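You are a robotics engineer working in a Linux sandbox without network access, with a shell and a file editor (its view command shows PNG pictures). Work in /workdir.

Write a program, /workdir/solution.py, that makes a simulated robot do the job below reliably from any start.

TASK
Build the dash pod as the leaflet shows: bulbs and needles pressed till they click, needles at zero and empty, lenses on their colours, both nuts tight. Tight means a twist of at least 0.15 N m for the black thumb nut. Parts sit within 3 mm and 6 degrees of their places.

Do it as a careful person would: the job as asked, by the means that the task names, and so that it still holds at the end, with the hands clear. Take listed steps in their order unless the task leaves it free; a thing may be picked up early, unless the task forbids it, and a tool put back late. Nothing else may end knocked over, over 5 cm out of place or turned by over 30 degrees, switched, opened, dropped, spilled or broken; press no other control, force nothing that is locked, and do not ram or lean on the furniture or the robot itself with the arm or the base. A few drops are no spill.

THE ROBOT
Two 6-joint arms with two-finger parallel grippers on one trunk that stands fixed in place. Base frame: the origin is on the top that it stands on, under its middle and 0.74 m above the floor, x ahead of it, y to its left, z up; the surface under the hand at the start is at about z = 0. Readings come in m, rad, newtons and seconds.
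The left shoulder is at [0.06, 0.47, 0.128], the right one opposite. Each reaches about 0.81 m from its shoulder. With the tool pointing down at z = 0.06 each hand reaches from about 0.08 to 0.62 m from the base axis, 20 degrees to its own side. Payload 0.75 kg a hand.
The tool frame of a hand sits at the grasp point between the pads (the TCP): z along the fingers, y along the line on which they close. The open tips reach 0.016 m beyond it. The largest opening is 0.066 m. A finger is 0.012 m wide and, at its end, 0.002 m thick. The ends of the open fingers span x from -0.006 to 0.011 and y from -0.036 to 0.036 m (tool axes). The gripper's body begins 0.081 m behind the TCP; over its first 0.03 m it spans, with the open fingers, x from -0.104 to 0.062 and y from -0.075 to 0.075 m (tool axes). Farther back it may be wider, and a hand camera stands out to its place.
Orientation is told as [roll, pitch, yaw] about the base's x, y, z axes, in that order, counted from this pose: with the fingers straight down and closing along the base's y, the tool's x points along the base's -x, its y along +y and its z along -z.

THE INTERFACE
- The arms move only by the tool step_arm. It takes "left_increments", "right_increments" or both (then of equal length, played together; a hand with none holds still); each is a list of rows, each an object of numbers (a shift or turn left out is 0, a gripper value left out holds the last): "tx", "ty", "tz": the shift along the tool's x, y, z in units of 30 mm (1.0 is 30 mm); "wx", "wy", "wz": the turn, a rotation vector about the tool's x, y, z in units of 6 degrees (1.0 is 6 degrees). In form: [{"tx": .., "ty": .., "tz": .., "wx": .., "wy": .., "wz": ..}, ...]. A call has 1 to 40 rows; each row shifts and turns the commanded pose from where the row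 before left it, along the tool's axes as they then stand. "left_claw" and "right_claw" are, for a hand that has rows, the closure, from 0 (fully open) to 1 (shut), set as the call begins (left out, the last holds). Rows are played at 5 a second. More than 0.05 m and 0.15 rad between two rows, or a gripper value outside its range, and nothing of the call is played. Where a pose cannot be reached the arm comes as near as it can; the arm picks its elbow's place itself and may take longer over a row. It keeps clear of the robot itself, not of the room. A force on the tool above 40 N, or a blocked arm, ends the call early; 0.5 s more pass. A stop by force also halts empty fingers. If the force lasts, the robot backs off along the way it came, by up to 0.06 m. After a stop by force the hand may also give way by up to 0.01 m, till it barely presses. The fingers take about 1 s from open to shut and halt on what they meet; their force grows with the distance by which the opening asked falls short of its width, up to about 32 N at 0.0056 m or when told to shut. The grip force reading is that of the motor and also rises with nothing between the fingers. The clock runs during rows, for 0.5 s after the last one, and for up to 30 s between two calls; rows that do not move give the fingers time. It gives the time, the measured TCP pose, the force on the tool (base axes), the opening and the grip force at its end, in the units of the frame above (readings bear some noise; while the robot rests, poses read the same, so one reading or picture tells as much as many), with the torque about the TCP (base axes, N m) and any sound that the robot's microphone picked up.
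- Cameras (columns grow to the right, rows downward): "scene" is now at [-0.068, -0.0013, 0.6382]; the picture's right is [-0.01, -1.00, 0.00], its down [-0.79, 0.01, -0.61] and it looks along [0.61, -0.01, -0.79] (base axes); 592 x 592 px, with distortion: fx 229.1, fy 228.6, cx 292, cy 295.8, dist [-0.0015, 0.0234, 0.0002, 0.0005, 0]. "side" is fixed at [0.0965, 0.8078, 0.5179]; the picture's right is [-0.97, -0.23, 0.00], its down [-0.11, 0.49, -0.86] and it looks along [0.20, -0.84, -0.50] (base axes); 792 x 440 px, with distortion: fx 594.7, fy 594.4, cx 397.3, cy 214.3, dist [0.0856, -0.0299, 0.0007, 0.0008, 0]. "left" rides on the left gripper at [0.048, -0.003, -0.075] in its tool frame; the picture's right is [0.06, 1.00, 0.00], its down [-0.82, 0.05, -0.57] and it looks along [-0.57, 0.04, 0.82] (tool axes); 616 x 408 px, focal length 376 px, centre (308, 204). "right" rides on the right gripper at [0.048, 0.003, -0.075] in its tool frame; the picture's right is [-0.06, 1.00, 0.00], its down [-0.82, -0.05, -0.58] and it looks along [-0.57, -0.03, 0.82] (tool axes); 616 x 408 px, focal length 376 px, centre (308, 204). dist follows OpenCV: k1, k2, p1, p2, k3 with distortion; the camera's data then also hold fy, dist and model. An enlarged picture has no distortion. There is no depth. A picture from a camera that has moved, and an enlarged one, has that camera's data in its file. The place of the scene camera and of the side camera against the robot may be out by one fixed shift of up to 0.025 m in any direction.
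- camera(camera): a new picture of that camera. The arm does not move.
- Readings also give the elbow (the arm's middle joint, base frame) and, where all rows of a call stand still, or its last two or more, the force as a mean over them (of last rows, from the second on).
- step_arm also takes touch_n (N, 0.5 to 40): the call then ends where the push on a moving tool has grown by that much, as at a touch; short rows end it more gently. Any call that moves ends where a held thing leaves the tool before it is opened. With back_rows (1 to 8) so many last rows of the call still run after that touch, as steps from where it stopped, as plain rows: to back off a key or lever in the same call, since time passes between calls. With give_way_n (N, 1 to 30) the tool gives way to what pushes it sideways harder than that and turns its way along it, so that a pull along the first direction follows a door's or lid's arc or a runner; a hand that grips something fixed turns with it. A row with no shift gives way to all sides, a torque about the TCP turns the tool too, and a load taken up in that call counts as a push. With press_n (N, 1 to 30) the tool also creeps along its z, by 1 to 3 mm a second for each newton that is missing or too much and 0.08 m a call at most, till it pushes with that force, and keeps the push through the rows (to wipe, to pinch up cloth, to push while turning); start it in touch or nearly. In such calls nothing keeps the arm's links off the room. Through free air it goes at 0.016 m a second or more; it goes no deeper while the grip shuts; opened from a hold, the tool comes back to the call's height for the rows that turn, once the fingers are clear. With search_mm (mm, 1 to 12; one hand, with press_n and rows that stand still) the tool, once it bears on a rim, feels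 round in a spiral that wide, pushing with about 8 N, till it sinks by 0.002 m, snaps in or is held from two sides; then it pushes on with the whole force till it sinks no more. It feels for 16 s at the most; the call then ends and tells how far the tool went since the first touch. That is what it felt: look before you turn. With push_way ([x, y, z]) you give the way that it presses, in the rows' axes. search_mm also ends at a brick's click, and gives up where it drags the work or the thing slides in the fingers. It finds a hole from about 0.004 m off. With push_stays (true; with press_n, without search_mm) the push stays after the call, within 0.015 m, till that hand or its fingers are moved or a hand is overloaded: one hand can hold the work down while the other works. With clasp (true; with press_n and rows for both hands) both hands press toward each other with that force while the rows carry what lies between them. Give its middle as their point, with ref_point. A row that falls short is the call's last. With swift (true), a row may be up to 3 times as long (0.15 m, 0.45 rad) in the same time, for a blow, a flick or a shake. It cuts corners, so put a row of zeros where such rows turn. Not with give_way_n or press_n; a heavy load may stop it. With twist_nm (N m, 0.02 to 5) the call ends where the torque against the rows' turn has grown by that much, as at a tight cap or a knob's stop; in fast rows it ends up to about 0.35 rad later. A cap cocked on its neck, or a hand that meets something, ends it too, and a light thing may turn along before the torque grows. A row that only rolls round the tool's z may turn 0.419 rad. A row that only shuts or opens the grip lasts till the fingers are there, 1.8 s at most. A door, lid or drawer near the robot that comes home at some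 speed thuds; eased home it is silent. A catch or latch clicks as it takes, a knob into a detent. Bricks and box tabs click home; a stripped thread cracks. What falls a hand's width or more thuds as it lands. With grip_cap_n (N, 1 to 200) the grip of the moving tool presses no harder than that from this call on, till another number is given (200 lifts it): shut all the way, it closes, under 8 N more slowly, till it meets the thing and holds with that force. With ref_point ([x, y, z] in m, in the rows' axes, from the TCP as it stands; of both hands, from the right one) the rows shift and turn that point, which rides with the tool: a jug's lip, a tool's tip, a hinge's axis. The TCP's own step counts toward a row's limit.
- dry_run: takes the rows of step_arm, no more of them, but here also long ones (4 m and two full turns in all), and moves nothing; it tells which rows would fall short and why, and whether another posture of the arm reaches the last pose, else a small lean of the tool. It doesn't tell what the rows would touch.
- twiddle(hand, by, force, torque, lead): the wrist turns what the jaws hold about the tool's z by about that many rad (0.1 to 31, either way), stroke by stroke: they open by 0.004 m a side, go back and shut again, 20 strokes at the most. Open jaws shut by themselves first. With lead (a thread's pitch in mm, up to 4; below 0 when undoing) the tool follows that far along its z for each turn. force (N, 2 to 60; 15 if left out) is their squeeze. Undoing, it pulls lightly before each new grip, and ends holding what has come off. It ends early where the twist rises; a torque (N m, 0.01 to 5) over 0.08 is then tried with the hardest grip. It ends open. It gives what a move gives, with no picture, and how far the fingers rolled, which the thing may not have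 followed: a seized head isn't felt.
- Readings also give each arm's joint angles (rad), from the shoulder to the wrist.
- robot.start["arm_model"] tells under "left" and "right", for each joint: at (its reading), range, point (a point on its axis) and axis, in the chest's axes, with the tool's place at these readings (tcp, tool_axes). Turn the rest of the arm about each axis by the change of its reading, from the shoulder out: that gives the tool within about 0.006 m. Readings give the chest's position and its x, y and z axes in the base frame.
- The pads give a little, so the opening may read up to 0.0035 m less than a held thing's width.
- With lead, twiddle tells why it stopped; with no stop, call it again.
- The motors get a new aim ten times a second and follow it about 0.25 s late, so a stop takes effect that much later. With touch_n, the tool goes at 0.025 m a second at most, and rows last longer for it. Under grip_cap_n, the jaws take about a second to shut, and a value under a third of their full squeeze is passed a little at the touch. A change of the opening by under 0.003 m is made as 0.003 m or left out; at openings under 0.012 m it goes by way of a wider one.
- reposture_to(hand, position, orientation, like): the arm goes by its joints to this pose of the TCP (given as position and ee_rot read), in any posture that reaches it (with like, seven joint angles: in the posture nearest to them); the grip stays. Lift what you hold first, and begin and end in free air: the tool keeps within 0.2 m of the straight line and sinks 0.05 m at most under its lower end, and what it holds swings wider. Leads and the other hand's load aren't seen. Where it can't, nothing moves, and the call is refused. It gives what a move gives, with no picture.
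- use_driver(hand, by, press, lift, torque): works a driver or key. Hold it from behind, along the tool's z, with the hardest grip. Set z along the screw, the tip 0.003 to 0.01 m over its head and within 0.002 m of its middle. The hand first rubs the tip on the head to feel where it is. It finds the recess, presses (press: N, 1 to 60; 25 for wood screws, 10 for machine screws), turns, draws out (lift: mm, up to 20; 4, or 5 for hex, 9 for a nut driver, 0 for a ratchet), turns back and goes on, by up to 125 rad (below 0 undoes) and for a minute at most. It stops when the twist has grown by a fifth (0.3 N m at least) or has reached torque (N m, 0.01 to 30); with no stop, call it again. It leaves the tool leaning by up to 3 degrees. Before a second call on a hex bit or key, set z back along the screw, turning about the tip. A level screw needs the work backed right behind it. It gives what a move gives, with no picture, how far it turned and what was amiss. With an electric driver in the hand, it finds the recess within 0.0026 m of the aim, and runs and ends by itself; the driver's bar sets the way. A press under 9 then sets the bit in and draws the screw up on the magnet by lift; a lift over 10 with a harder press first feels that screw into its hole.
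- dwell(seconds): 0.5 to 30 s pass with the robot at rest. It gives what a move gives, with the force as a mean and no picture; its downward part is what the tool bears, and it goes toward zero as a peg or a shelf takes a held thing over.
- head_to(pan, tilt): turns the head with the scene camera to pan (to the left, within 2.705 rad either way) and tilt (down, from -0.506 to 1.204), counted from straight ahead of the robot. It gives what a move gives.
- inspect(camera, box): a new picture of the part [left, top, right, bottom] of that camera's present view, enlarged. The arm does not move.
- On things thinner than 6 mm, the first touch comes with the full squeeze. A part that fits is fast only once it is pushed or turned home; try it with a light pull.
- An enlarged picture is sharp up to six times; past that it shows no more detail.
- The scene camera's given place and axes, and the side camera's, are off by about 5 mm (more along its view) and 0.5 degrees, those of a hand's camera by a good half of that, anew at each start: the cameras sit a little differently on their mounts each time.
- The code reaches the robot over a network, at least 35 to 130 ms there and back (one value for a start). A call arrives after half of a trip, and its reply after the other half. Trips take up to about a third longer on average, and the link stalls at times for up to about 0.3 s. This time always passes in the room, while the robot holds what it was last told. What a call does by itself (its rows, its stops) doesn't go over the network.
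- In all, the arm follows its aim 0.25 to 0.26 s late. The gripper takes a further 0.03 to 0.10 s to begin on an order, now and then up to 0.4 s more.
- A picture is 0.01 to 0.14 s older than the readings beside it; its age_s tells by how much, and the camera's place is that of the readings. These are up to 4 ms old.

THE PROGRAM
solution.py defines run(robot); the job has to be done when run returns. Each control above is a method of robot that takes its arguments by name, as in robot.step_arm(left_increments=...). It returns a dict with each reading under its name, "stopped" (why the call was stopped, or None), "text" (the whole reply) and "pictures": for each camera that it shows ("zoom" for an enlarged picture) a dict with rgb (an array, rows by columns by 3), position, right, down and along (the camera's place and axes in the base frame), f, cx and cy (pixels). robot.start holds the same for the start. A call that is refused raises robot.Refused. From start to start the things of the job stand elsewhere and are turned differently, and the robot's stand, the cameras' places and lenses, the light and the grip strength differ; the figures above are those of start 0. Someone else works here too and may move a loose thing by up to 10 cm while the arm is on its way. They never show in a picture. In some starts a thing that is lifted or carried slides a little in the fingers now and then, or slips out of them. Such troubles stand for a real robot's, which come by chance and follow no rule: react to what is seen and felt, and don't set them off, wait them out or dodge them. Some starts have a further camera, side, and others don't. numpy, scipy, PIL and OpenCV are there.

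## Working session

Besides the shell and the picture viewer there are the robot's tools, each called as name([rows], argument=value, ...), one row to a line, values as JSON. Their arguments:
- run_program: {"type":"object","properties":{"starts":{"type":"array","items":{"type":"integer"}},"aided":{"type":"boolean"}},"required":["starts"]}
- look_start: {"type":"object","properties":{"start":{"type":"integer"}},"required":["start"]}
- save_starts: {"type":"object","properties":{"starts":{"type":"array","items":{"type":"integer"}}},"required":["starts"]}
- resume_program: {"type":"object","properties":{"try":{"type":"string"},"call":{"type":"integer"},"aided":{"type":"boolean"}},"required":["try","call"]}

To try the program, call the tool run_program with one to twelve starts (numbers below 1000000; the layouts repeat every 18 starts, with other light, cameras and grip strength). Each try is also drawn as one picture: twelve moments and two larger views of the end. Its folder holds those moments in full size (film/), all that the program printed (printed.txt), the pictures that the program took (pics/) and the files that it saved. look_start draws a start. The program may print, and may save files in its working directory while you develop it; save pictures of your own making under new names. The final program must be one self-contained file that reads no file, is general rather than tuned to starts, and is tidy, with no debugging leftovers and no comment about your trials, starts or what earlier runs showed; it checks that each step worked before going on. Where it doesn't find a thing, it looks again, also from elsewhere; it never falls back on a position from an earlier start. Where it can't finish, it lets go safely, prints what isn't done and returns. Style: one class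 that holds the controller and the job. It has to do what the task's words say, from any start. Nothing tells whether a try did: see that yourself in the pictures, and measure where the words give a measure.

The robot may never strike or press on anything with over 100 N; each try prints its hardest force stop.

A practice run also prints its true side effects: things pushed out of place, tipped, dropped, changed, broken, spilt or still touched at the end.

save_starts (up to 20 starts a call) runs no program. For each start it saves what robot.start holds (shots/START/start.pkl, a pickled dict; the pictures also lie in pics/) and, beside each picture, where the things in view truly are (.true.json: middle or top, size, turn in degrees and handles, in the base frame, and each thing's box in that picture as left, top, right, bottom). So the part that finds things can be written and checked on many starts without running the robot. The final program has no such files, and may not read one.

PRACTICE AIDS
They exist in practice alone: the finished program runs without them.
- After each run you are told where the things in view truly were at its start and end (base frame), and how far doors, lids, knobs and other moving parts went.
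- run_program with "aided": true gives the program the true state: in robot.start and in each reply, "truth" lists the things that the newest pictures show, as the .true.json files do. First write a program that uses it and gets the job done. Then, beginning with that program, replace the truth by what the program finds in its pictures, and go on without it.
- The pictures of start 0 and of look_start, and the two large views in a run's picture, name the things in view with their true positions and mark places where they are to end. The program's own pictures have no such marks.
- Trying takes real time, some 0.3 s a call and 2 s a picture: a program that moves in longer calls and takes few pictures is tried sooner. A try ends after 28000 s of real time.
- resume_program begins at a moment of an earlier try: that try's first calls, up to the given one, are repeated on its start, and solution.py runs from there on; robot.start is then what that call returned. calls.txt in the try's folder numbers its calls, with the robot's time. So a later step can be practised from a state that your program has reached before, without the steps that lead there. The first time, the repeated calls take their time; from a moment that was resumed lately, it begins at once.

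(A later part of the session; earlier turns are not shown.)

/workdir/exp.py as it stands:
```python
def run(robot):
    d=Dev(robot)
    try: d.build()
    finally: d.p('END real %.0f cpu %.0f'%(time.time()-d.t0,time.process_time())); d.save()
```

```bash
cd /workdir && ls && wc -l src/*.py devx.py exp.py && cat ev.sh mk.sh && sh ev.sh 027
```

```text
cal.py
devbase.py
devx.py
ed.py
ev.sh
exp.py
exp_full.py
exp_nut.py
fd.py
fingfit.py
ft.py
ftfit.py
grid.py
ident.py
kin.py
kinerr.py
kinerr2.py
kinerr3.py
lay.py
m1.py
mk.sh
mont.py
pano
pf1.py
pf2.py
pfit.py
pics
plot.py
pn.py
podfit.py
podfit2.py
podfit3.py
runs
shots
solution.py
src
start0
t.py
t2.py
tmp
vt.py
vv.py
   117 src/10_geom.py
    62 src/11_arm.py
   122 src/20_bench.py
   142 src/30_view.py
    67 src/35_room.py
    67 src/36_grasp.py
   198 src/37_parts.py
   250 src/38_find.py
   382 src/50_ctrl.py
    84 src/60_plan.py
   216 src/70_hand.py
    84 src/75_nut.py
    80 src/80_job.py
    65 devx.py
     4 exp.py
  1940 total
for d in runs/$1_start*; do echo "== $d: $(grep -c DONE $d/log.txt) done, $(tail -1 $d/log.txt) | $(tail -1 $d/printed.txt)"; grep "TROUBLE" $d/log.txt | cut -c1-150 | head -${2:-8}; done
cat src/*.py devx.py exp.py > solution.py
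== runs/027_start36: 7 done, 1124 END real 1177 cpu 84 | Not done: blue lens, green lens, fuel gauge, speedometer, short needle, long needle, cover, nut, nut
500 TROUBLE the bulb does not go into its seat
557 TROUBLE the bulb does not go into its seat
829 TROUBLE the blue lens has not come to sit in its seat
861 TROUBLE the blue lens is not in the hand
888 TROUBLE the blue lens is not where it was
914 TROUBLE the blue lens is not where it was
938 TROUBLE the blue lens is not where it was
961 TROUBLE the blue lens is not where it was
== runs/027_start38: 4 done, 423 END real 593 cpu 86 | Not done: bulb, orange lens, red lens, blue lens, green lens, fuel gauge, speedometer, short needle, long needle, cover, nut, nut
412 TROUBLE no grasp was found for the bulb
423 TROUBLE no grasp was found for the bulb
423 TROUBLE no grasp was found for the bulb
423 TROUBLE no grasp was found for the bulb
423 TROUBLE no grasp was found for the bulb
423 TROUBLE no grasp was found for the bulb
423 TROUBLE no grasp was found for the bulb
423 TROUBLE no grasp was found for the bulb
== runs/027_start40: 7 done, 908 END real 920 cpu 78 | Not done: blue lens, green lens, fuel gauge, speedometer, short needle, long needle, cover, nut, nut
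601 TROUBLE the blue lens has not come to sit in its seat
632 TROUBLE the blue lens is not where it was
664 TROUBLE the blue lens is not where it was
690 TROUBLE the blue lens is not where it was
715 TROUBLE the blue lens is not where it was
736 TROUBLE the blue lens is not where it was
761 TROUBLE the blue lens is not where it was
790 TROUBLE the blue lens is not where it was
== runs/027_start42: 4 done, 790 END real 962 cpu 163 | Not done: bulb, orange lens, red lens, blue lens, green lens, fuel gauge, speedometer, short needle, long needle, cover, nut, nut
212 TROUBLE the bulb has not clicked
488 TROUBLE the bulb is not where it was
498 TROUBLE no grasp was found for the bulb
498 TROUBLE no grasp was found for the bulb
498 TROUBLE no grasp was found for the bulb
579 TROUBLE the bulb is not where it was
620 TROUBLE no grasp was found for the bulb
629 TROUBLE no grasp was found for the bulb
```

```bash
cd /workdir && cat src/00* src/10* src/11* src/20* 2>/dev/null
```

```text
"""Builds the dash pod: five bulbs, four lenses, two gauges, two needles, the cover and two nuts.

Lengths are in mm. Poses are 4 x 4 matrices in the bench frame, whose origin lies on the table
under the middle of the board. Both arms and all cameras are tied to that frame by fitting the
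edges of the board and the pod to their pictures.
"""
from types import SimpleNamespace as Record

import cv2
import numpy as np
from scipy.spatial import ConvexHull
from scipy.spatial.transform import Rotation

cv2.setNumThreads(1)


# ---------------------------------------------------------------- geometry

def shift(x=0.0, y=0.0, z=0.0):
    x, y, z = np.broadcast_arrays(x, y, z)
    pose = np.tile(np.eye(4), x.shape + (1, 1))
    pose[..., :3, 3] = np.stack([x, y, z], -1)
    return pose


def spin(axis, angle):
    """Turn about the axis 'x', 'y' or 'z' by an angle (or an array of angles) in radians."""
    i, j = {'x': (1, 2), 'y': (2, 0), 'z': (0, 1)}[axis]
    pose = np.tile(np.eye(4), np.shape(angle) + (1, 1))
    pose[..., i, i] = pose[..., j, j] = np.cos(angle)
    pose[..., j, i] = np.sin(angle)
    pose[..., i, j] = -np.sin(angle)
    return pose


def frame(rotation, position):
    pose = np.eye(4)
    pose[:3, :3], pose[:3, 3] = rotation, position
    return pose


def inverse(pose):
    return np.linalg.inv(pose)


def carry(pose, points):
    """Points (n x 3) given in the frame of a pose, or of many poses, in the outer frame."""
    return points @ np.swapaxes(pose[..., :3, :3], -1, -2) + pose[..., None, :3, 3]


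def nudge(pose, step):
    """Shifts a pose by step[:3] and turns it about its own origin by step[3:], in outer axes."""
    return frame(Rotation.from_rotvec(step[3:]).as_matrix() @ pose[:3, :3], pose[:3, 3] + step[:3])


def gap(start, end):
    """The step that nudges one pose into another."""
    turn = end[..., :3, :3] @ np.swapaxes(start[..., :3, :3], -1, -2)
    return np.concatenate([end[..., :3, 3] - start[..., :3, 3], Rotation.from_matrix(turn).as_rotvec()], -1)


def unit(vector):
    return vector / (np.linalg.norm(vector, axis=-1, keepdims=True) + 1e-12)


def wrap(angle):
    return (angle + np.pi) % (2 * np.pi) - np.pi


# ---------------------------------------------------------------- the arms

DOWN = np.diag([-1.0, 1.0, -1.0, 1.0])
UPPER_ARM, ELBOW_BEND = np.hypot(59.55, 300.0), np.arctan2(59.55, 300.0)
FOREARM, HAND = 300.0, 199.7
JOINT_LOW = np.array([-3.05, -1.81, 0.45, -3.0, 0.25, -3.0])
JOINT_HIGH = np.array([3.05, 1.22, 3.05, 3.0, 2.15, 3.0])
PARK = np.array([-0.55, -0.7, 2.25, 0.0, 1.45, 0.0])


def links(side, q):
    """Frames of the six joints and the tool in the base frame; side is 1 (left) or -1 (right)."""
    q = np.moveaxis(q, -1, 0)
    waist = shift(60.0, 470.0 * side, 128.0) @ spin('z', -side * q[0])
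    shoulder = waist @ spin('y', q[1])
    elbow = shoulder @ shift(59.55, 0.0, 300.0) @ spin('y', q[2])
    forearm = elbow @ shift(z=FOREARM) @ spin('z', -side * q[3])
    wrist = forearm @ spin('y', q[4])
    roll = wrist @ spin('z', -side * q[5])
    return waist, shoulder, elbow, forearm, wrist, roll, roll @ shift(z=HAND)


def forward(side, q):
    return links(side, q)[-1]


def backward(side, tool):
    """Joint angles for tool poses; NaN where out of reach."""
    x, y, z = np.moveaxis(tool[..., :3, 3] - HAND * tool[..., :3, 2] - (60.0, 470.0 * side, 128.0), -1, 0)
    heading, reach = np.arctan2(y, x), np.hypot(x, y)
    cosine = (reach ** 2 + z ** 2 - UPPER_ARM ** 2 - FOREARM ** 2) / (2 * UPPER_ARM * FOREARM)
    elbow = np.arccos(np.where(np.abs(cosine) < 1, cosine, np.nan))
    lift = np.arctan2(reach, z) - np.arctan2(FOREARM * np.sin(elbow), UPPER_ARM + FOREARM * cosine)
    rest = np.swapaxes(spin('z', heading) @ spin('y', lift + elbow), -1, -2) @ tool
    return np.stack([-side * heading, lift - ELBOW_BEND, elbow + ELBOW_BEND,
                     -side * np.arctan2(rest[..., 1, 2], rest[..., 0, 2]),
                     np.arccos(np.clip(rest[..., 2, 2], -1, 1)),
                     -side * np.arctan2(rest[..., 2, 1], -rest[..., 2, 0])], -1)


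def jacobian(side, q):
    """Tool step (mm, rad) for each radian of each joint."""
    *joints, tool = links(side, q)
    axes = [joint[..., :3, 1] if i in (1, 2, 4) else -side * joint[..., :3, 2] for i, joint in enumerate(joints)]
    return np.stack([np.concatenate([np.cross(axis, tool[..., :3, 3] - joint[..., :3, 3]), axis], -1)
                     for axis, joint in zip(axes, joints)], -1)


def gravity_torques(side, q):
    """Torque (N m) that the arm's weight puts on each joint."""
    *joints, tool = links(side, q)
    elbow, wrist = joints[2][..., :3, 3], joints[4][..., :3, 3]
    weights = [(8.0, elbow), (4.4, wrist), (7.4, tool[..., :3, 3] - 90 * tool[..., :3, 2])]
    torques = []
    for i, joint in enumerate(joints):
        axis = joint[..., :3, 1] if i in (1, 2, 4) else -side * joint[..., :3, 2]
        lever = sum(weight * (place - joint[..., :3, 3]) for weight, place in weights[min(max(i - 1, 0), 2):])
        torques.append((axis[..., 1] * lever[..., 0] - axis[..., 0] * lever[..., 1]) / 1000)
    return np.stack(torques, -1)


# The errors of an arm: where the bench lies (6), joint offsets (6), sag of the joints (6), the
# pose of the hand on the wrist (6), and what is left over in the present posture (6).
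ERROR_SPREAD = np.r_[25, 25, 2, 0.002, 0.002, 0.03, [0.04] * 6, 0, 0.002, 0.004, 0.005, 0.005, 0,
                     [1.0] * 3, [0.005] * 3, [0.2] * 3, [0.0008] * 3]


def true_pose(arm, q, errors=None):
    """Where the tool really is, in the bench frame, when the joints read q."""
    errors = arm.errors if errors is None else errors
    bent = q + errors[6:12] + errors[12:18] * gravity_torques(arm.side, q)
    return nudge(np.eye(4), errors[:6]) @ arm.base @ forward(arm.side, bent) @ hand_error(errors)


def hand_error(errors):
    return nudge(np.eye(4), errors[18:24] + errors[24:])


def joints_for(arm, tool):
    """What the joints have to read for the tool to be at these poses of the bench frame."""
    base = nudge(np.eye(4), arm.errors[:6]) @ arm.base
    q = backward(arm.side, inverse(base) @ tool @ inverse(hand_error(arm.errors))) - arm.errors[6:12]
    return q - arm.errors[12:18] * gravity_torques(arm.side, q)


def in_range(q, margin=0.0):
    """Whether postures keep clear of the joints' ends and of the straight wrist."""
    return np.all((q > JOINT_LOW + margin) & (q < JOINT_HIGH - margin), -1)


# A joint stays behind its aim by a sag and by friction, both of which grow with its load.
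STIFFNESS = np.array([43.0, 265.0, 227.0, 10.4, 37.0, 10.4])
PUSH_STIFFNESS = np.array([55.0, 250.0, 220.0, 55.0, 70.0, 30.0])
LAG_GUESS = np.r_[[0.0] * 6, [-0.4] * 6, 0.0018, 0.005, 0.004, 0.0025, 0.0028, 0.0018, [0.3] * 6]
LAG_SPREAD = np.r_[0.0005, 0.003, 0.003, 0.001, 0.001, 0.001, [0.35] * 6,
                   0.0007, 0.003, 0.002, 0.001, 0.001, 0.001, [0.2] * 6]


def lag_terms(side, q, way):
    """The matrix that turns an arm's lag figures into each joint's lag when it moves that way."""
    load = gravity_torques(side, q) / STIFFNESS
    return np.hstack([np.eye(6), np.diag(load), np.diag(way), np.diag(way * np.abs(load))])


def kalman(mean, spread, terms, surprise, noise):
    gain = np.linalg.solve(terms @ spread @ terms.T + noise, terms @ spread).T
    spread = spread - gain @ terms @ spread
    return mean + gain @ surprise, (spread + spread.T) / 2


# ---------------------------------------------------------------- the bench

BOARD_TOP, POD_FLOOR, SOCKET_TOP, WALL_TOP, STUD_TOP = 12.0, 26.0, 34.0, 38.0, 74.0
SOCKETS = [(-27.0, 51.0), (-27.0, 17.0), (-27.0, -17.0), (-27.0, -51.0), (6.0, -17.0)]
LENS_COLOURS = ['green', 'blue', 'red', 'orange']
STUDS = [(26.0, 96.0), (26.0, -96.0)]
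RINGS = [(32.0, -50.0, 20.2, -np.pi / 2), (26.0, 26.0, 30.2, np.pi / 2)]
RACK_HOLES = [(-100.0, 145.0 + 40 * i) for i in range(5)]
LEAFLET_HALF, LEAFLET_SLOPE = 213.0, 1.9
EAR_TOP, THREAD, PITCH, TIGHT, STROKE = 65.3, 7.5, 1.25, 0.15, 5.6
MAP_CORNER, MAP_SHAPE = np.array([-400.0, -650.0]), (800, 1300)


def ring(x, y, radius, count=24, start=0.0, end=2 * np.pi):
    angle = np.linspace(start, end, count + 1)
    return np.c_[x + radius * np.cos(angle), y + radius * np.sin(angle)]


def box(x0, x1, y0, y1):
    return np.array([(x0, y0), (x1, y0), (x1, y1), (x0, y1), (x0, y0)], float)


def prism(outline, low, high):
    return np.vstack([np.c_[outline, np.full(len(outline), z)] for z in (low, high)])


def pod_outline(inset=0.0):
    """The rounded trapezium of the pod's wall."""
    corners = [(-25.7, -57.8, -180, -100.7), (47.8, -71.7, -100.7, 0), (47.8, 71.7, 0, 100.7), (-25.7, 57.8, 100.7, 180)]
    line = np.vstack([ring(x, y, 18.3 - inset, 6, *np.radians([start, end])) for x, y, start, end in corners])
    return np.vstack([line, line[:1]])


def edge_points(line, z, contrast, spacing):
    """Rows of place, tangent and contrast (1: lighter on the left, -1: darker, 0: either) along a line."""
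    line = np.c_[line, np.full(len(line), z)] if line.shape[1] == 2 else line
    rows = []
    for a, b in zip(line, line[1:]):
        count = max(1, int(np.linalg.norm(b - a) / spacing))
        rows += [np.r_[a + (b - a) * (i + 0.5) / count, unit(b - a), contrast] for i in range(count)]
    return np.array(rows)


def circle_points(x, y, z, radius, contrast, count, start=0.0, end=2 * np.pi):
    angle = start + (end - start) * (np.arange(count) + 0.5) / count
    cos, sin, one = np.cos(angle), np.sin(angle), np.ones(count)
    return np.c_[x + radius * cos, y + radius * sin, z * one, -sin, cos, 0 * one, contrast * one]


WORK_AREA = box(-270, 250, -510, 510)
LOOKOUTS = [(60, 30), (110, 200), (60, 380), (-120, 300), (-160, 100),
            (60, -30), (110, -200), (60, -380), (-120, -300), (-160, -100)]


def bench_edges():
    edges = [edge_points(box(-139.3, 139.3, -349.3, 349.3), BOARD_TOP, 1, 10),
             edge_points(box(-58.6, 77.7, -112.5, 112.5), 19.8, 0, 7),
             edge_points(box(-112.45, -87.5, 132.5, 317.4), 19.8, 1, 8),
             edge_points(box(-131.1, -112.9, -60.25, 60.25), 12.2, 1, 6),
             edge_points(pod_outline(), WALL_TOP, 1, 5), edge_points(pod_outline(3.5), WALL_TOP, -1, 5)]
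    for x, y in SOCKETS:
        edges += [circle_points(x, y, 33.25, 7.5, 0, 16), circle_points(x, y, 32.75, 4.37, -1, 12)]
    edges += [circle_points(x, y, 26.25, 12.37, 0, 24) for x, y in SOCKETS[:4]]
    for x, y, radius, notch in RINGS:
        edges += [circle_points(x, y, 33.0, radius + wall, contrast, int(1.4 * radius), notch + 0.25, notch + 6.03)
                  for wall, contrast in ((0.0, -1), (3.33, 1))]
    edges += [circle_points(x, y, 38.1, 9.56, 1, 16) for x, y in STUDS]
    edges += [circle_points(x, y, 20.3, 4.2, 1, 10) for x in (-47.95, 68.1) for y in (-103.0, 103.0)]
    edges += [circle_points(x, y, 19.8, 4.4, -1, 10) for x, y in RACK_HOLES]
    return np.vstack(edges)


def paint(heights, outline, top):
    """Sets a height map (one cell to the mm) to a height within an outline."""
    cv2.fillPoly(heights, [np.round((outline - MAP_CORNER)[:, ::-1] * 16).astype(np.int32)], float(top), shift=4)


def height_at(heights, points):
    cell = np.clip(np.rint(points[..., :2] - MAP_CORNER).astype(np.int32), 0, np.array(MAP_SHAPE) - 1)
    return heights[cell[..., 0], cell[..., 1]]


def bench_heights():
    heights = np.zeros(MAP_SHAPE, np.float32)
    shapes = [(box(-139, 139, -349, 349), BOARD_TOP), (box(-112, -88, 133, 317), 19.8), (box(-70, 88, -30, 30), 19.8),
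              (box(-16, 35, -123, 123), 19.8), (box(-58, 77, -112, 112), 19.8),
              (pod_outline(0.4), WALL_TOP), (pod_outline(3.6), POD_FLOOR)]
    for x, y, radius, _ in RINGS:
        shapes += [(ring(x, y, radius + 2.9, 48), 33.0), (ring(x, y, radius, 48), POD_FLOOR)]
    for x, y in SOCKETS:
        shapes += [(ring(x, y, 7.0), 33.25), (ring(x, y, 4.6), POD_FLOOR)]
    shapes += [(ring(x, y, 4.6), 12.8) for x, y in RACK_HOLES]
    for x, y in STUDS:
        shapes += [(ring(x, y, 9.0), WALL_TOP), (ring(x, y, 4.0), STUD_TOP)]
    for outline, top in shapes:
        paint(heights, outline, top)
    return heights


def fixtures(base):
    """The corners of the robot's feet, shoulders and mast."""
    foot = np.array([(x, way * y) for x, y in ((116, 64), (53, 129), (-32, 129), (-120, 64)) for way in (1, -1)])
    shapes = [(ring(0, 0, 52), 25), (ring(-10, 0, 40), 150)]
    for y in (470, -470):
        shapes += [(foot + (60, y), 22), (ring(60, y, 75), 200)]
    return [carry(base, prism(outline, 0, top)) for outline, top in shapes]


def surroundings(base, leaflet):
    """The height map of the bench with the leaflet behind it and the robot's mast and feet."""
    heights = BENCH_HEIGHTS.copy()
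    for x in range(-4, 170, 4):
        outline = np.c_[box(x, 220, -LEAFLET_HALF - 4, LEAFLET_HALF + 4), np.zeros(5)]
        paint(heights, carry(leaflet, outline)[:, :2], min(LEAFLET_SLOPE * (x + 8), 300))
    for corners in fixtures(base):
        paint(heights, cv2.convexHull(np.float32(corners[:, :2]))[:, 0], corners[:, 2].max())
    return heights


BENCH_EDGES, BENCH_HEIGHTS = bench_edges(), bench_heights()
```

```bash
cd /workdir && cat src/30* src/35* src/36* src/37*
```

```text
# ---------------------------------------------------------------- pictures

# Corners of a finger in the tool frame, y counted from its pad outward.
FINGER = np.array([(8.4, -0.1, 15.9), (-1.7, -0.1, 15.9), (8.4, 1.55, 15.9), (-1.7, 1.55, 15.9),
                   (16.2, 4.0, -25), (-16.1, 4.0, -25), (16.2, 20.5, -25), (-16.1, 20.5, -25),
                   (28.0, 6.0, -45), (-25.0, 6.0, -45), (28.0, 26.0, -45), (-25.0, 26.0, -45),
                   (28.0, 6.0, -62), (-28.0, 6.0, -62), (28.0, 26.0, -62), (-28.0, 26.0, -62)])


def on_fingers(points, width):
    """Points given from a pad outward, on each of the two fingers."""
    return [(points + (0, width / 2, 0)) * (1, way, 1) for way in (1, -1)]


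def finger_edges(width):
    """The edges by which the dark fingers stand out in the picture of their own hand's camera."""
    near, far, outer = FINGER[:3]
    lines = np.array([(outer + 0.55 * (FINGER[6] - outer), outer + 0.03 * (FINGER[6] - outer)),
                      (near + 0.1 * (far - near), near + 0.9 * (far - near)),
                      (far + 0.03 * (FINGER[5] - far), far + 0.7 * (FINGER[5] - far))])
    return np.vstack([edge_points(line, None, contrast, 0.7)
                      for finger, contrast in zip(on_fingers(lines, width), (-1, 1)) for line in finger])


def given_pose(picture):
    axes = np.array([picture['right'], picture['down'], picture['along']]).T
    return frame(Rotation.from_matrix(axes).as_matrix(), np.array(picture['position']) * 1000)


def make_view(picture, pose, white=None):
    image = cv2.GaussianBlur(np.asarray(picture['rgb'], np.float32), (0, 0), 0.7)
    return Record(image=image, pose=pose, f=picture['f'], centre=np.array([picture['cx'], picture['cy']]) - 0.5,
                  covered=np.zeros(image.shape[:2], np.uint8), white=white)


def project(view, points):
    local = (points - view.pose[:3, 3]) @ view.pose[:3, :3]
    return view.centre + view.f * local[..., :2] / np.maximum(local[..., 2:], 1.0)


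def cover_up(view, points, margin):
    """Marks the part of a view that is hidden by the solid with these corners."""
    hull = cv2.convexHull(np.clip(project(view, points), -9000, 9000).astype(np.int32))
    cv2.fillConvexPoly(view.covered, hull, 1)
    cv2.polylines(view.covered, [hull], True, 1, max(1, int(2 * margin)))


def sample(image, pixels):
    flat = pixels.reshape(-1, 2).astype(np.float32)
    padded = np.vstack([flat, np.zeros((-len(flat) % 256, 2), np.float32)]).reshape(-1, 256, 2)
    values = cv2.remap(image, padded, None, cv2.INTER_LINEAR, borderMode=cv2.BORDER_REPLICATE)
    return values.reshape(-1, *image.shape[2:])[:len(flat)].reshape(pixels.shape[:-1] + image.shape[2:])


def in_picture(view, points):
    pixels, size = project(view, points), np.array(view.covered.shape[::-1])
    cell = np.clip(pixels, 0, size - 1).astype(np.int32)
    return np.all((pixels > 4) & (pixels < size - 5), -1) & (view.covered[cell[..., 1], cell[..., 0]] == 0)


def unhidden(view, points, heights):
    """Whether nothing on the height map stands between points and the camera."""
    rise = np.r_[np.arange(1.5, 20, 0.8), np.arange(20, 76, 2.0)]
    ray = view.pose[:3, 3] - points
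    share = np.minimum(rise / np.maximum(ray[:, 2:], 1.0), 1.0)
    track = points[:, None] + ray[:, None] * share[..., None]
    return np.all(height_at(heights, track) < track[..., 2], 1)


def find_edges(view, edges, reach):
    """For points of a model: the nearby edge in the picture, its normal, and how clear it is."""
    pixels = project(view, edges[:, :3])
    along = unit(project(view, edges[:, :3] + 0.1 * edges[:, 3:6]) - pixels)
    normal = np.c_[along[:, 1], -along[:, 0]]
    steps = np.arange(-reach - 1.5, reach + 1.6, 0.5)
    track = pixels[:, None] + normal[:, None] * steps[:, None]
    profile = sum(sample(view.image, track + k * along[:, None]) for k in (-1, 0, 1)) / 3
    slope = profile[:, 2:] - profile[:, :-2]
    strength = np.sqrt((slope ** 2).mean(2)) * (edges[:, 6:] * slope.sum(2) >= 0)
    before, here, after, steps = strength[:, :-2], strength[:, 1:-1], strength[:, 2:], steps[2:-2]
    score = ((here >= before) & (here > after)) * np.minimum(here, 12 + reach ** 2 / 8) * np.exp(-0.5 * (steps / (0.8 * reach)) ** 2)
    best = np.arange(len(edges)), score.argmax(1)
    peak = np.clip(0.5 * (before[best] - after[best]) / (before[best] - 2 * here[best] + after[best] - 1e-6), -1, 1)
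    found = pixels + normal * (steps[best[1]] + 0.5 * peak)[:, None]
    return found, normal, np.clip((here[best] - 2.5) / 8, 0, 1) * (score[best] > 0)


def pixel_terms(view, points, normal, pivot):
    """How far points go along their normals in the picture when they are nudged about a pivot."""
    local = (points - view.pose[:3, 3]) @ view.pose[:3, :3]
    slope = np.c_[normal, -(normal * local[:, :2]).sum(1) / local[:, 2]] * view.f / local[:, 2:] @ view.pose[:3, :3].T
    return np.c_[slope, np.cross(points - pivot, slope)]


def fit_camera(view, edges, heights, spread, reaches):
    """Moves a view's camera till known edges lie on the picture's.

    Returns the share of the edges that were met and the information that they give on its pose.
    """
    guess, prior = view.pose, np.linalg.inv(spread)
    for reach in reaches:
        shown = edges[in_picture(view, edges[:, :3])]
        shown = shown if heights is None else shown[unhidden(view, shown[:, :3], heights)]
        if len(shown) < 20:
            view.pose = guess
            return 0.0, None
        found, normal, clear = find_edges(view, shown, reach)
        for _ in range(3):
            miss = ((found - project(view, shown[:, :3])) * normal).sum(1)
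            weight = clear / (1 + (miss / (0.25 * reach)) ** 2) ** 2
            terms = -pixel_terms(view, shown[:, :3], normal, view.pose[:3, 3])
            information = terms.T @ (terms * weight[:, None])
            pull = terms.T @ (weight * miss) + prior @ gap(view.pose, guess)
            view.pose = nudge(view.pose, np.linalg.solve(information + prior, pull))
    return float((clear * (np.abs(miss) < 0.4 * reach)).mean()), information


def search_bench(view, reach, turn):
    """The shift and turn of the bench, from where a view expects it, that fits the picture best."""
    cell, span = 2.0, int(reach / 2.0)
    edges = BENCH_EDGES[(BENCH_EDGES[:, 6] != 0) & (np.abs(BENCH_EDGES[:, 1]) < 140)]
    x, y = np.meshgrid(*[np.arange(-span - 110, span + 111) * cell] * 2, indexing='ij')
    plane = np.stack([x, y, np.full(x.shape, WALL_TOP)], -1)
    blurred = cv2.GaussianBlur(view.image.mean(2), (0, 0), 0.4 * cell * view.f / np.linalg.norm(view.pose[:3, 3]))
    slopes = np.array(np.gradient(sample(blurred, project(view, plane))))
    slopes = (slopes / (np.linalg.norm(slopes, axis=0) + 5) * in_picture(view, plane)).astype(np.float32)
    windows = np.lib.stride_tricks.sliding_window_view(slopes, (2 * span + 1,) * 2, axis=(1, 2))
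    eye, best = view.pose[:3, 3], (-np.inf, None)
    for angle in np.arange(-turn, turn + 1e-6, 0.025):
        for scale in (0.94, 0.97, 1.0, 1.03, 1.06):
            points = carry(spin('z', angle), edges[:, :3])
            points = eye + (points - eye) * (eye[2] - WALL_TOP) / (eye[2] - points[:, 2:])
            cells = np.clip(np.rint(points[:, :2] * scale / cell).astype(int) + 110, 0, 220)
            normals = (carry(spin('z', angle + np.pi / 2), edges[:, 3:6]) * edges[:, 6:]).astype(np.float32)
            score = sum(normal[0] * windows[0, i, j] + normal[1] * windows[1, i, j]
                        for normal, (i, j) in zip(normals, cells))
            if score.max() > best[0]:
                place = np.r_[(np.array(np.unravel_index(score.argmax(), score.shape)) - span) * cell, WALL_TOP]
                best = score.max(), shift(*eye + (place - eye) / scale) @ shift(z=-WALL_TOP) @ spin('z', angle)
    return best[1]


# ---------------------------------------------------------------- room for the hand

MARGINS = (1, 2, 3, 5, 8, 12)


def box_skin(low, high, spacing):
    """Points over the surface of a box."""
    axes = [np.linspace(a, b, int(np.ceil((b - a) / spacing)) + 1) for a, b in zip(low, high)]
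    grid = np.stack(np.meshgrid(*axes), -1).reshape(-1, 3)
    return grid[np.any((grid == low) | (grid == high), 1)]


def finger_skin(levels, spacing):
    """Points round a finger at these distances along it."""
    corners, rings = FINGER.reshape(-1, 4, 3)[::-1], []
    for z in levels:
        x1, y0, x0, y1 = [np.interp(z, corners[:, 0, 2], corners[:, i, j]) for i, j in ((0, 0), (0, 1), (3, 0), (3, 1))]
        skin = box_skin((x0, y0, z), (x1, y1, z), spacing)
        rings.append(skin[np.any((skin[:, :2] == (x0, y0)) | (skin[:, :2] == (x1, y1)), 1)])
    return np.vstack(rings)


FINGER_END = finger_skin([15.9, 13, 10, 6, 2, -3, -8, -14, -20, -27], 5.0)
FINGER_ROOT = finger_skin([-36, -46, -62, -80], 18.0)
HAND_BODY = np.vstack([box_skin((-34, -75, -112), (34, 75, -81), 20), box_skin((34, -14, -95), (62, 14, -70), 28),
                       box_skin((-104, -26, -140), (-34, 26, -92), 20), box_skin((-34, -30, -235), (34, 30, -112), 34)])


def widen(heights):
    """The height map with everything on it grown sideways by each of the margins."""
    kernels = [np.ones((3, 3), np.uint8), cv2.getStructuringElement(cv2.MORPH_CROSS, (3, 3))]
    grown = {}
    for margin in range(1, MARGINS[-1] + 1):
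        heights = cv2.dilate(heights, kernels[margin % 2])
        if margin in MARGINS:
            grown[margin] = heights
    return grown


def headroom(heights, tools, points):
    """How high the lowest of these points of a tool stays over a height map."""
    points = carry(tools.astype(np.float32), points.astype(np.float32))
    return (points[..., 2] - height_at(heights, points)).min(-1)


def bulk(width):
    return np.vstack([HAND_BODY, *on_fingers(FINGER_ROOT, width)])


def room(grown, tools, width):
    """The margin (mm) that a hand keeps from all things at each of these poses; 0 where it has none."""
    margins = np.zeros(len(tools))
    fingers = np.vstack(on_fingers(FINGER_END, width))
    alive = np.flatnonzero(headroom(grown[1], tools, fingers) > 0.5)
    alive = alive[headroom(grown[8], tools[alive], bulk(width)) > 4]
    for margin in MARGINS[:-1]:
        alive = alive[headroom(grown[margin], tools[alive], fingers) > 0.5]
        margins[alive] = margin
    return margins


def aloft(grown, tools, width, load=np.zeros((0, 3))):
    """How high a hand and its load stay over everything near them."""
    points = np.vstack([bulk(width), *on_fingers(FINGER_END[::3], width), load])
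    return headroom(grown[12], tools, points)


# ---------------------------------------------------------------- grasps

TIP, PAD_MIDDLE, PLAY = 15.9, 3.4, 3.0
TURNS = np.radians(np.arange(0, 360, 15))
FINE_TURNS = np.radians(np.arange(0, 360, 3))
LEANS = np.radians([0, 180] + [lean * way for lean in (10, 20, 30, 38, 45, 52, 70, 90, 110, 128, 142, 160) for way in (1, -1)])
LEAN_LIMITS = np.radians([-52, 39])
PAD = shift(PAD_MIDDLE, 0.0, TIP - 3)


def opening(kind):
    """How wide the fingers stand before they take a part and after they let it go."""
    return min(66.0, max(kind.width + 2 * PLAY, 14.0))


def grasp_table(kind):
    """Tool poses in a part's frame, by turn about its axis and by variant, and how poorly each holds it."""
    low, high = kind.band
    heights = np.linspace(low + 2.5, high - 2.5, 3 if high - low < 15 else 4)
    lean, height, depth = (values.ravel() for values in np.meshgrid(LEANS, heights, (1.5, 4.5), indexing='ij'))
    across = np.where((lean == 0) & (kind.name == 'nut'), 0.0, PAD_MIDDLE)
    variants = shift(z=height) @ spin('y', lean) @ DOWN @ shift(-across, 0.0, depth - TIP)
    line = carry(inverse(variants), np.linspace((0, 0, low), (0, 0, high), int(2 * (high - low))))
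    back = TIP - line[..., 2]
    touch = 0.5 * ((back > 0) & (back < 12) & (np.abs(line[..., 0] - PAD_MIDDLE) < 5 + 0.2 * back)).sum(1)
    costs = np.where(touch >= 4, 12 / np.maximum(touch, 1), np.inf) + 0.1 * (4.5 - depth)
    grasps = shift(*kind.pivot) @ spin('z', TURNS)[:, None] @ variants
    costs = np.tile(costs, (len(TURNS), 1))
    if kind.name == 'cover':
        costs[np.abs(np.cos(TURNS)) > 0.01] = np.inf
        costs[:, np.cos(lean) < 0] = np.inf
    fingers = np.vstack([finger for width in (opening(kind), kind.width + 1) for finger in on_fingers(FINGER_END[::2], width)])
    for piece in kind.pieces:
        if piece.corners[:, 0].max() > kind.width / 2 + 1 and piece.corners[:, 2].max() < 31:
            for turn in range(len(TURNS)):
                alive = np.flatnonzero(np.isfinite(costs[turn]))
                gaps = outside(piece.planes, carry(grasps[turn, alive], fingers)).min(1, initial=9.0)
                costs[turn, alive] += np.where(gaps > 1.0, 1.5 / np.maximum(gaps, 1.0), np.inf)
    return grasps, costs


def lean_of(grasps):
    """The angle, about the line on which the fingers close, between a tool and a part's axis."""
    return np.arctan2(grasps[..., 2, 0], -grasps[..., 2, 2])


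def level(kind, pose):
    """A round part's pose, turned about its own axis till its y axis lies level."""
    return pose @ spin('z', kind.round * np.arctan2(pose[2, 1], pose[2, 0]))


def pinched(kind, grip):
    """How a part ends in the hand, once the fingers have squared and centred it."""
    middle = shift(*kind.pivot, np.mean(kind.band))
    pose = grip @ middle
    if kind.name == 'cover':
        turn = np.cross(pose[:3, 0], (0, np.sign(pose[1, 0]), 0))
    else:
        turn = np.cross(pose[:3, 2], unit(pose[:3, 2] * (1, 0, 1)))
    return nudge(pose, np.r_[0, -pose[1, 3], 0, turn]) @ inverse(middle)


def raised(tool, height):
    """A tool's pose drawn up by a height, along the faces of its fingers."""
    return shift(*height * unit(np.array([0, 0, 1.0]) - tool[2, 1] * tool[:3, 1])) @ tool


# ---------------------------------------------------------------- the parts

def turned(profile, x=0.0, y=0.0):
    """Corners of a round solid with this profile of radii and heights."""
    return np.vstack([np.c_[ring(x, y, radius, 40)[:-1], np.full(40, z)] for radius, z in profile])


def outside(planes, points):
    """About how far points lie outside a convex solid."""
    return (points @ planes[:, :3].T + planes[:, 3]).max(-1)


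def pierced(planes, points, rays):
    """How far along their rays points enter a convex solid, and how far along they leave it."""
    rate = rays @ planes[:, :3].T
    far = -(points @ planes[:, :3].T + planes[:, 3]) / np.where(np.abs(rate) < 1e-9, 1e-9, rate)
    return np.where(rate <= -1e-9, far, -np.inf).max(-1), np.where(rate > -1e-9, far, np.inf).min(-1)


def solid(corners, colour, spacing):
    """A convex piece: its planes, its edges with the normals on either side, and dots on its faces."""
    hull, edges = ConvexHull(corners), []
    normals = hull.equations[:, :3]
    for i, (triangle, neighbours) in enumerate(zip(hull.simplices, hull.neighbors)):
        for k, j in enumerate(neighbours):
            if i < j and normals[i] @ normals[j] < 0.9999:
                rows = edge_points(corners[np.delete(triangle, k)], None, 0, spacing)
                edges.append(np.c_[rows, np.tile(np.r_[normals[i], normals[j], normals[i] @ normals[j] < 0.8], (len(rows), 1))])
    triangles = corners[hull.simplices]
    areas = np.cumsum(np.linalg.norm(np.cross(*np.moveaxis(triangles[:, 1:] - triangles[:, :1], 1, 0)), axis=1) / 2)
    faces = np.searchsorted(areas, np.arange(0, areas[-1], 2 * spacing ** 2))
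    shares = np.random.default_rng(0).dirichlet(np.ones(3), len(faces))
    return Record(corners=corners, planes=np.unique(hull.equations.round(6), axis=0), edges=np.vstack(edges), volume=hull.volume,
                  dots=np.c_[(triangles[faces] * shares[..., None]).sum(1), normals[faces]], colour=colour)


def printed(edges, up=1):
    """Edges that lie on a part's top face, or on its bottom face."""
    return np.c_[edges[:, :6], up * edges[:, 6], np.tile((0, 0, up, 0, 0, up, 1), (len(edges), 1))]


def spot(outline, z, colour):
    """A patch of colour on a part's top face, or at a height of zero on its bottom face."""
    return Record(corners=np.c_[outline, np.full(len(outline), z)], colour=colour, up=1 if z else -1)


def attitudes(leans, count, rolls=(0,)):
    """Ways for a part to lie: with its axis at these angles to the vertical, toward so many sides."""
    return [spin('z', heading) @ spin('y', np.radians(lean)) @ spin('z', np.radians(roll))
            for lean in leans for roll in rolls for heading in np.arange(count) * 2 * np.pi / count]


def make_kind(name, shapes, marks, spacing, **facts):
    """A kind of part, with its origin in the middle of its underside.

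    width, band and pivot: how wide it is where it is pinched, between which heights, and round which axis.
    mouth and clear: how far above its seat it has to find its way in, and is clear of what it goes over.
    """
    pieces = [solid(corners, colour, spacing) for corners, colour in shapes]
    corners = np.vstack([piece.corners for piece in pieces])
    kind = Record(name=name, pieces=pieces, edges=np.vstack([piece.edges for piece in pieces] + marks),
                  skin=np.vstack([corners[::3]] + [piece.dots[::6, :3] for piece in pieces]),
                  mass=np.average([piece.corners.mean(0) for piece in pieces], 0, [piece.volume for piece in pieces]),
                  middle=(corners.min(0) + corners.max(0)) / 2, size=np.ptp(corners, axis=0).max(),
                  **{'pivot': (0.0, 0.0), 'round': False, 'clicks': False, 'clear': facts['mouth'],
                     'sway': 0.1, 'spots': [], 'even': False, **facts})
    kind.grasps, kind.grasp_costs = grasp_table(kind)
    return kind


def bulb_kind():
    shapes = [(turned([(3, 0), (4, 1), (4, 7)]), 'metal'), (turned([(5.85, 7), (5.85, 16)]), 'white'),
              (turned([(5.75, 16), (5.75, 19), (5.07, 21.8), (3.5, 23.5), (0.3, 24.4)]), 'yellow')]
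    return make_kind('bulb', shapes, [], 1.2, width=11.7, band=(7, 18), mouth=7.0, round=True, clicks=True,
                     colours=('yellow', 'white'), rests=attitudes((0, 180), 1) + attitudes((55, 90, 125), 16))


def lens_kind(colour):
    shapes = [(turned([(10.5, 0), (10.5, 28), (9, 30.5)]), colour)]
    marks = [printed(circle_points(0, 0, 0, 8.3, -1, 30), -1)]
    return make_kind(colour + ' lens', shapes, marks, 1.8, width=21.0, band=(2, 28), mouth=8.0, clear=26.0, round=True,
                     spots=[spot(ring(0, 0, 7.5), 0, 'hole')], colours=(colour,), even=True,
                     rests=attitudes((0, 180), 1) + attitudes((65, 90, 115), 16))


def gauge_kind(name, radius, colour, ticks, word):
    shapes = [(turned([(radius - 0.15, 0), (radius - 0.15, 23.2)]), colour),
              (turned([(radius - 2.1, 23.2), (radius - 2.1, 23.7)]), 'white'),
              (turned([(2, 23.7), (2, 29), (1.5, 29.5)]), 'brass'),
              (prism(box(radius - 1, radius + 6, -3.8, 3.8), 0, 8.1), 'black')]
    marks = [printed(circle_points(0, 0, 23.7, radius - 2.1, 1, 60))]
    for tick in np.radians(ticks):
        line = carry(spin('z', tick), np.c_[box(radius - 5.2, radius - 2.6, -0.4, 0.4), np.full(5, 23.7)])
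        marks += [printed(edge_points(line[i:i + 2], None, -1, 0.8)) for i in (0, 2)]
    return make_kind(name, shapes, marks, radius / 10, width=2.0 * radius, band=(1, 23), mouth=7.0, clear=12.0,
                     spots=[spot(word, 23.7, 'print')], colours=('white',),
                     rests=attitudes((0, 180), 1) + attitudes((22, 90), 12))


def needle_kind(name, length, colour):
    blade = np.array([(5, -2.06), (length, -0.75), (length, 0.75), (5, 2.06)])
    shapes = [(turned([(6.5, 0), (6.5, 9), (5.5, 10)]), colour), (prism(blade, 2, 4.6), colour)]
    marks = [printed(circle_points(0, 0, 0, 2.3, -1, 14), -1)]
    return make_kind(name, shapes, marks, 1.0, width=13.0, band=(0, 9), mouth=6.0, clicks=True,
                     spots=[spot(ring(0, 0, 2.0), 0, 'bore')], colours=(colour,),
                     rests=attitudes((0, 180), 60) + attitudes((90,), 16, (75, -75)))


def nut_kind():
    shapes = [(turned([(9.4, 0), (9.4, 3)]), 'black'), (turned([(11.4, 3), (11.9, 3.6), (11.9, 13.2), (11.2, 14)]), 'black')]
    marks = [printed(circle_points(0, 0, 0, 4.35, 0, 24), -1), printed(circle_points(0, 0, 13.9, 4.35, 0, 24))]
    return make_kind('nut', shapes, marks, 1.5, width=24.0, band=(3.5, 13), mouth=2.0, round=True, sway=0.03,
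                     colours=('black',), even=True, rests=attitudes((0, 180), 1) + attitudes((35, 90, 145), 12))


def cover_kind():
    shapes = [(prism(pod_outline(0.3), 0, 27.2), 'black'), (prism(box(60.3, 65.7, -54.7, 54.7), 27.2, 43.7), 'black')]
    shapes += [(turned([(9.2, 0), (9.2, 27.3)], x, y), 'black') for x, y in STUDS]
    marks = [printed(circle_points(x, y, 27.3, 4.7, 0, 16)) for x, y in STUDS]
    marks += [printed(edge_points(pod_outline(3.0), 27.2, 1, 4.0))]
    return make_kind('cover', shapes, marks, 4.0, width=6.0, band=(30, 43), mouth=36.0, pivot=(63.0, 0.0), sway=0.003,
                     spots=[spot(pod_outline(4.0), 27.2, 'glass')], colours=('black',), rests=attitudes((0,), 60))


def parts_list():
    """The parts in the order of the leaflet, each with the pose in which it has to end."""
    bulb, nut = bulb_kind(), nut_kind()
    seats = [(bulb, shift(*SOCKETS[i], SOCKET_TOP - 7)) for i in (3, 4, 2, 1, 0)]
    seats += [(lens_kind(colour), shift(*place, POD_FLOOR)) for colour, place in zip(LENS_COLOURS, SOCKETS)][::-1]
    fuel, speed = (shift(x, y, POD_FLOOR) @ spin('z', notch) for x, y, _, notch in RINGS)
    seats += [(gauge_kind('fuel gauge', 20, 'pale', (20, 160), box(-5.5, 5.5, -12, -8.3)), fuel),
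              (gauge_kind('speedometer', 30, 'brass', range(-225, 46, 45), box(-8.5, 8.5, 12.7, 18.6)), speed),
              (needle_kind('short needle', 16, 'orange'), fuel @ shift(z=24.0) @ spin('z', np.radians(160))),
              (needle_kind('long needle', 26, 'red'), speed @ shift(z=24.0) @ spin('z', np.radians(45))),
              (cover_kind(), shift(z=WALL_TOP))]
    seats += [(nut, shift(x, y, EAR_TOP)) for x, y in STUDS]
    return [Record(kind=kind, seat=seat, pose=None, grip=None, done=False, clicked=False) for kind, seat in seats]


def paint_part(heights, kind, pose):
    """Raises a height map to the top of a part."""
    for piece in kind.pieces:
        corners = carry(pose, piece.corners)
        low = np.clip(np.floor(corners[:, :2].min(0) - MAP_CORNER).astype(int), 0, MAP_SHAPE)
        high = np.clip(np.ceil(corners[:, :2].max(0) - MAP_CORNER).astype(int) + 1, 0, MAP_SHAPE)
        cells = np.mgrid[low[0]:high[0], low[1]:high[1]].reshape(2, -1)
        floor = carry(inverse(pose), np.c_[cells.T + MAP_CORNER, np.zeros(cells.shape[1])])
        enter, leave = pierced(piece.planes - (0, 0, 0, 0.2), floor, pose[None, 2, :3])
        heights[tuple(cells)] = np.maximum(heights[tuple(cells)], np.where(enter < leave, leave, 0))


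def shown_edges(view, kind, pose, heights):
    """The edges of a part that a view shows, in the bench frame."""
    edges = kind.edges
    rays = unit(carry(inverse(pose), view.pose[None, :3, 3]) - edges[:, :3])
    first, second = (rays * edges[:, 7:10]).sum(1) > 0, (rays * edges[:, 10:13]).sum(1) > 0
    shown = np.flatnonzero((first != second) | (first & (edges[:, 13] > 0)))
    for piece in kind.pieces:
        enter, leave = pierced(piece.planes + (0, 0, 0, 0.12), edges[shown, :3], rays[shown])
        shown = shown[np.maximum(enter, 0) >= leave]
    edges = np.c_[carry(pose, edges[shown, :3]), edges[shown, 3:6] @ pose[:3, :3].T, edges[shown, 6]]
    edges = edges[in_picture(view, edges[:, :3])]
    return edges if heights is None else edges[unhidden(view, edges[:, :3] + (0, 0, 1.0), heights)]


def fit_part(views, kind, pose, heights, spread, reaches):
    """Moves a part till its edges lie on those of some views; also gives the share that was met."""
    to_middle = shift(*kind.middle)
    guess = middle = pose @ to_middle
    prior, share = np.linalg.inv(spread), 0.0
    for reach in reaches:
        pose, sets = middle @ inverse(to_middle), []
        for view in views:
            edges = shown_edges(view, kind, pose, heights)
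            pixels = max(1.5, reach * view.f / np.linalg.norm(middle[:3, 3] - view.pose[:3, 3]))
            if len(edges) >= 12:
                sets.append((view, carry(inverse(middle), edges[:, :3]), pixels, *find_edges(view, edges, pixels)))
        if not sets:
            return guess @ inverse(to_middle), 0.0
        for _ in range(3):
            information, pull, met = prior, prior @ gap(middle, guess), []
            for view, local, pixels, found, normal, clear in sets:
                points = carry(middle, local)
                miss = ((found - project(view, points)) * normal).sum(1)
                weight = 0.5 * clear / (1 + (miss / (0.3 * pixels)) ** 2) ** 2
                terms = pixel_terms(view, points, normal, middle[:3, 3])
                information, pull = information + terms.T @ (terms * weight[:, None]), pull + terms.T @ (weight * miss)
                met.append(clear * (np.abs(miss) < 0.5 * pixels))
            middle, share = nudge(middle, np.linalg.solve(information, pull)), np.concatenate(met).mean()
    return middle @ inverse(to_middle), share


def spread_along(axes, shifts, turns):
    """The covariance of a pose that is uncertain by so much along and about the axes of another."""
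    both = np.kron(np.eye(2), axes[:3, :3])
    return both @ np.diag(np.r_[shifts, turns] ** 2) @ both.T
```

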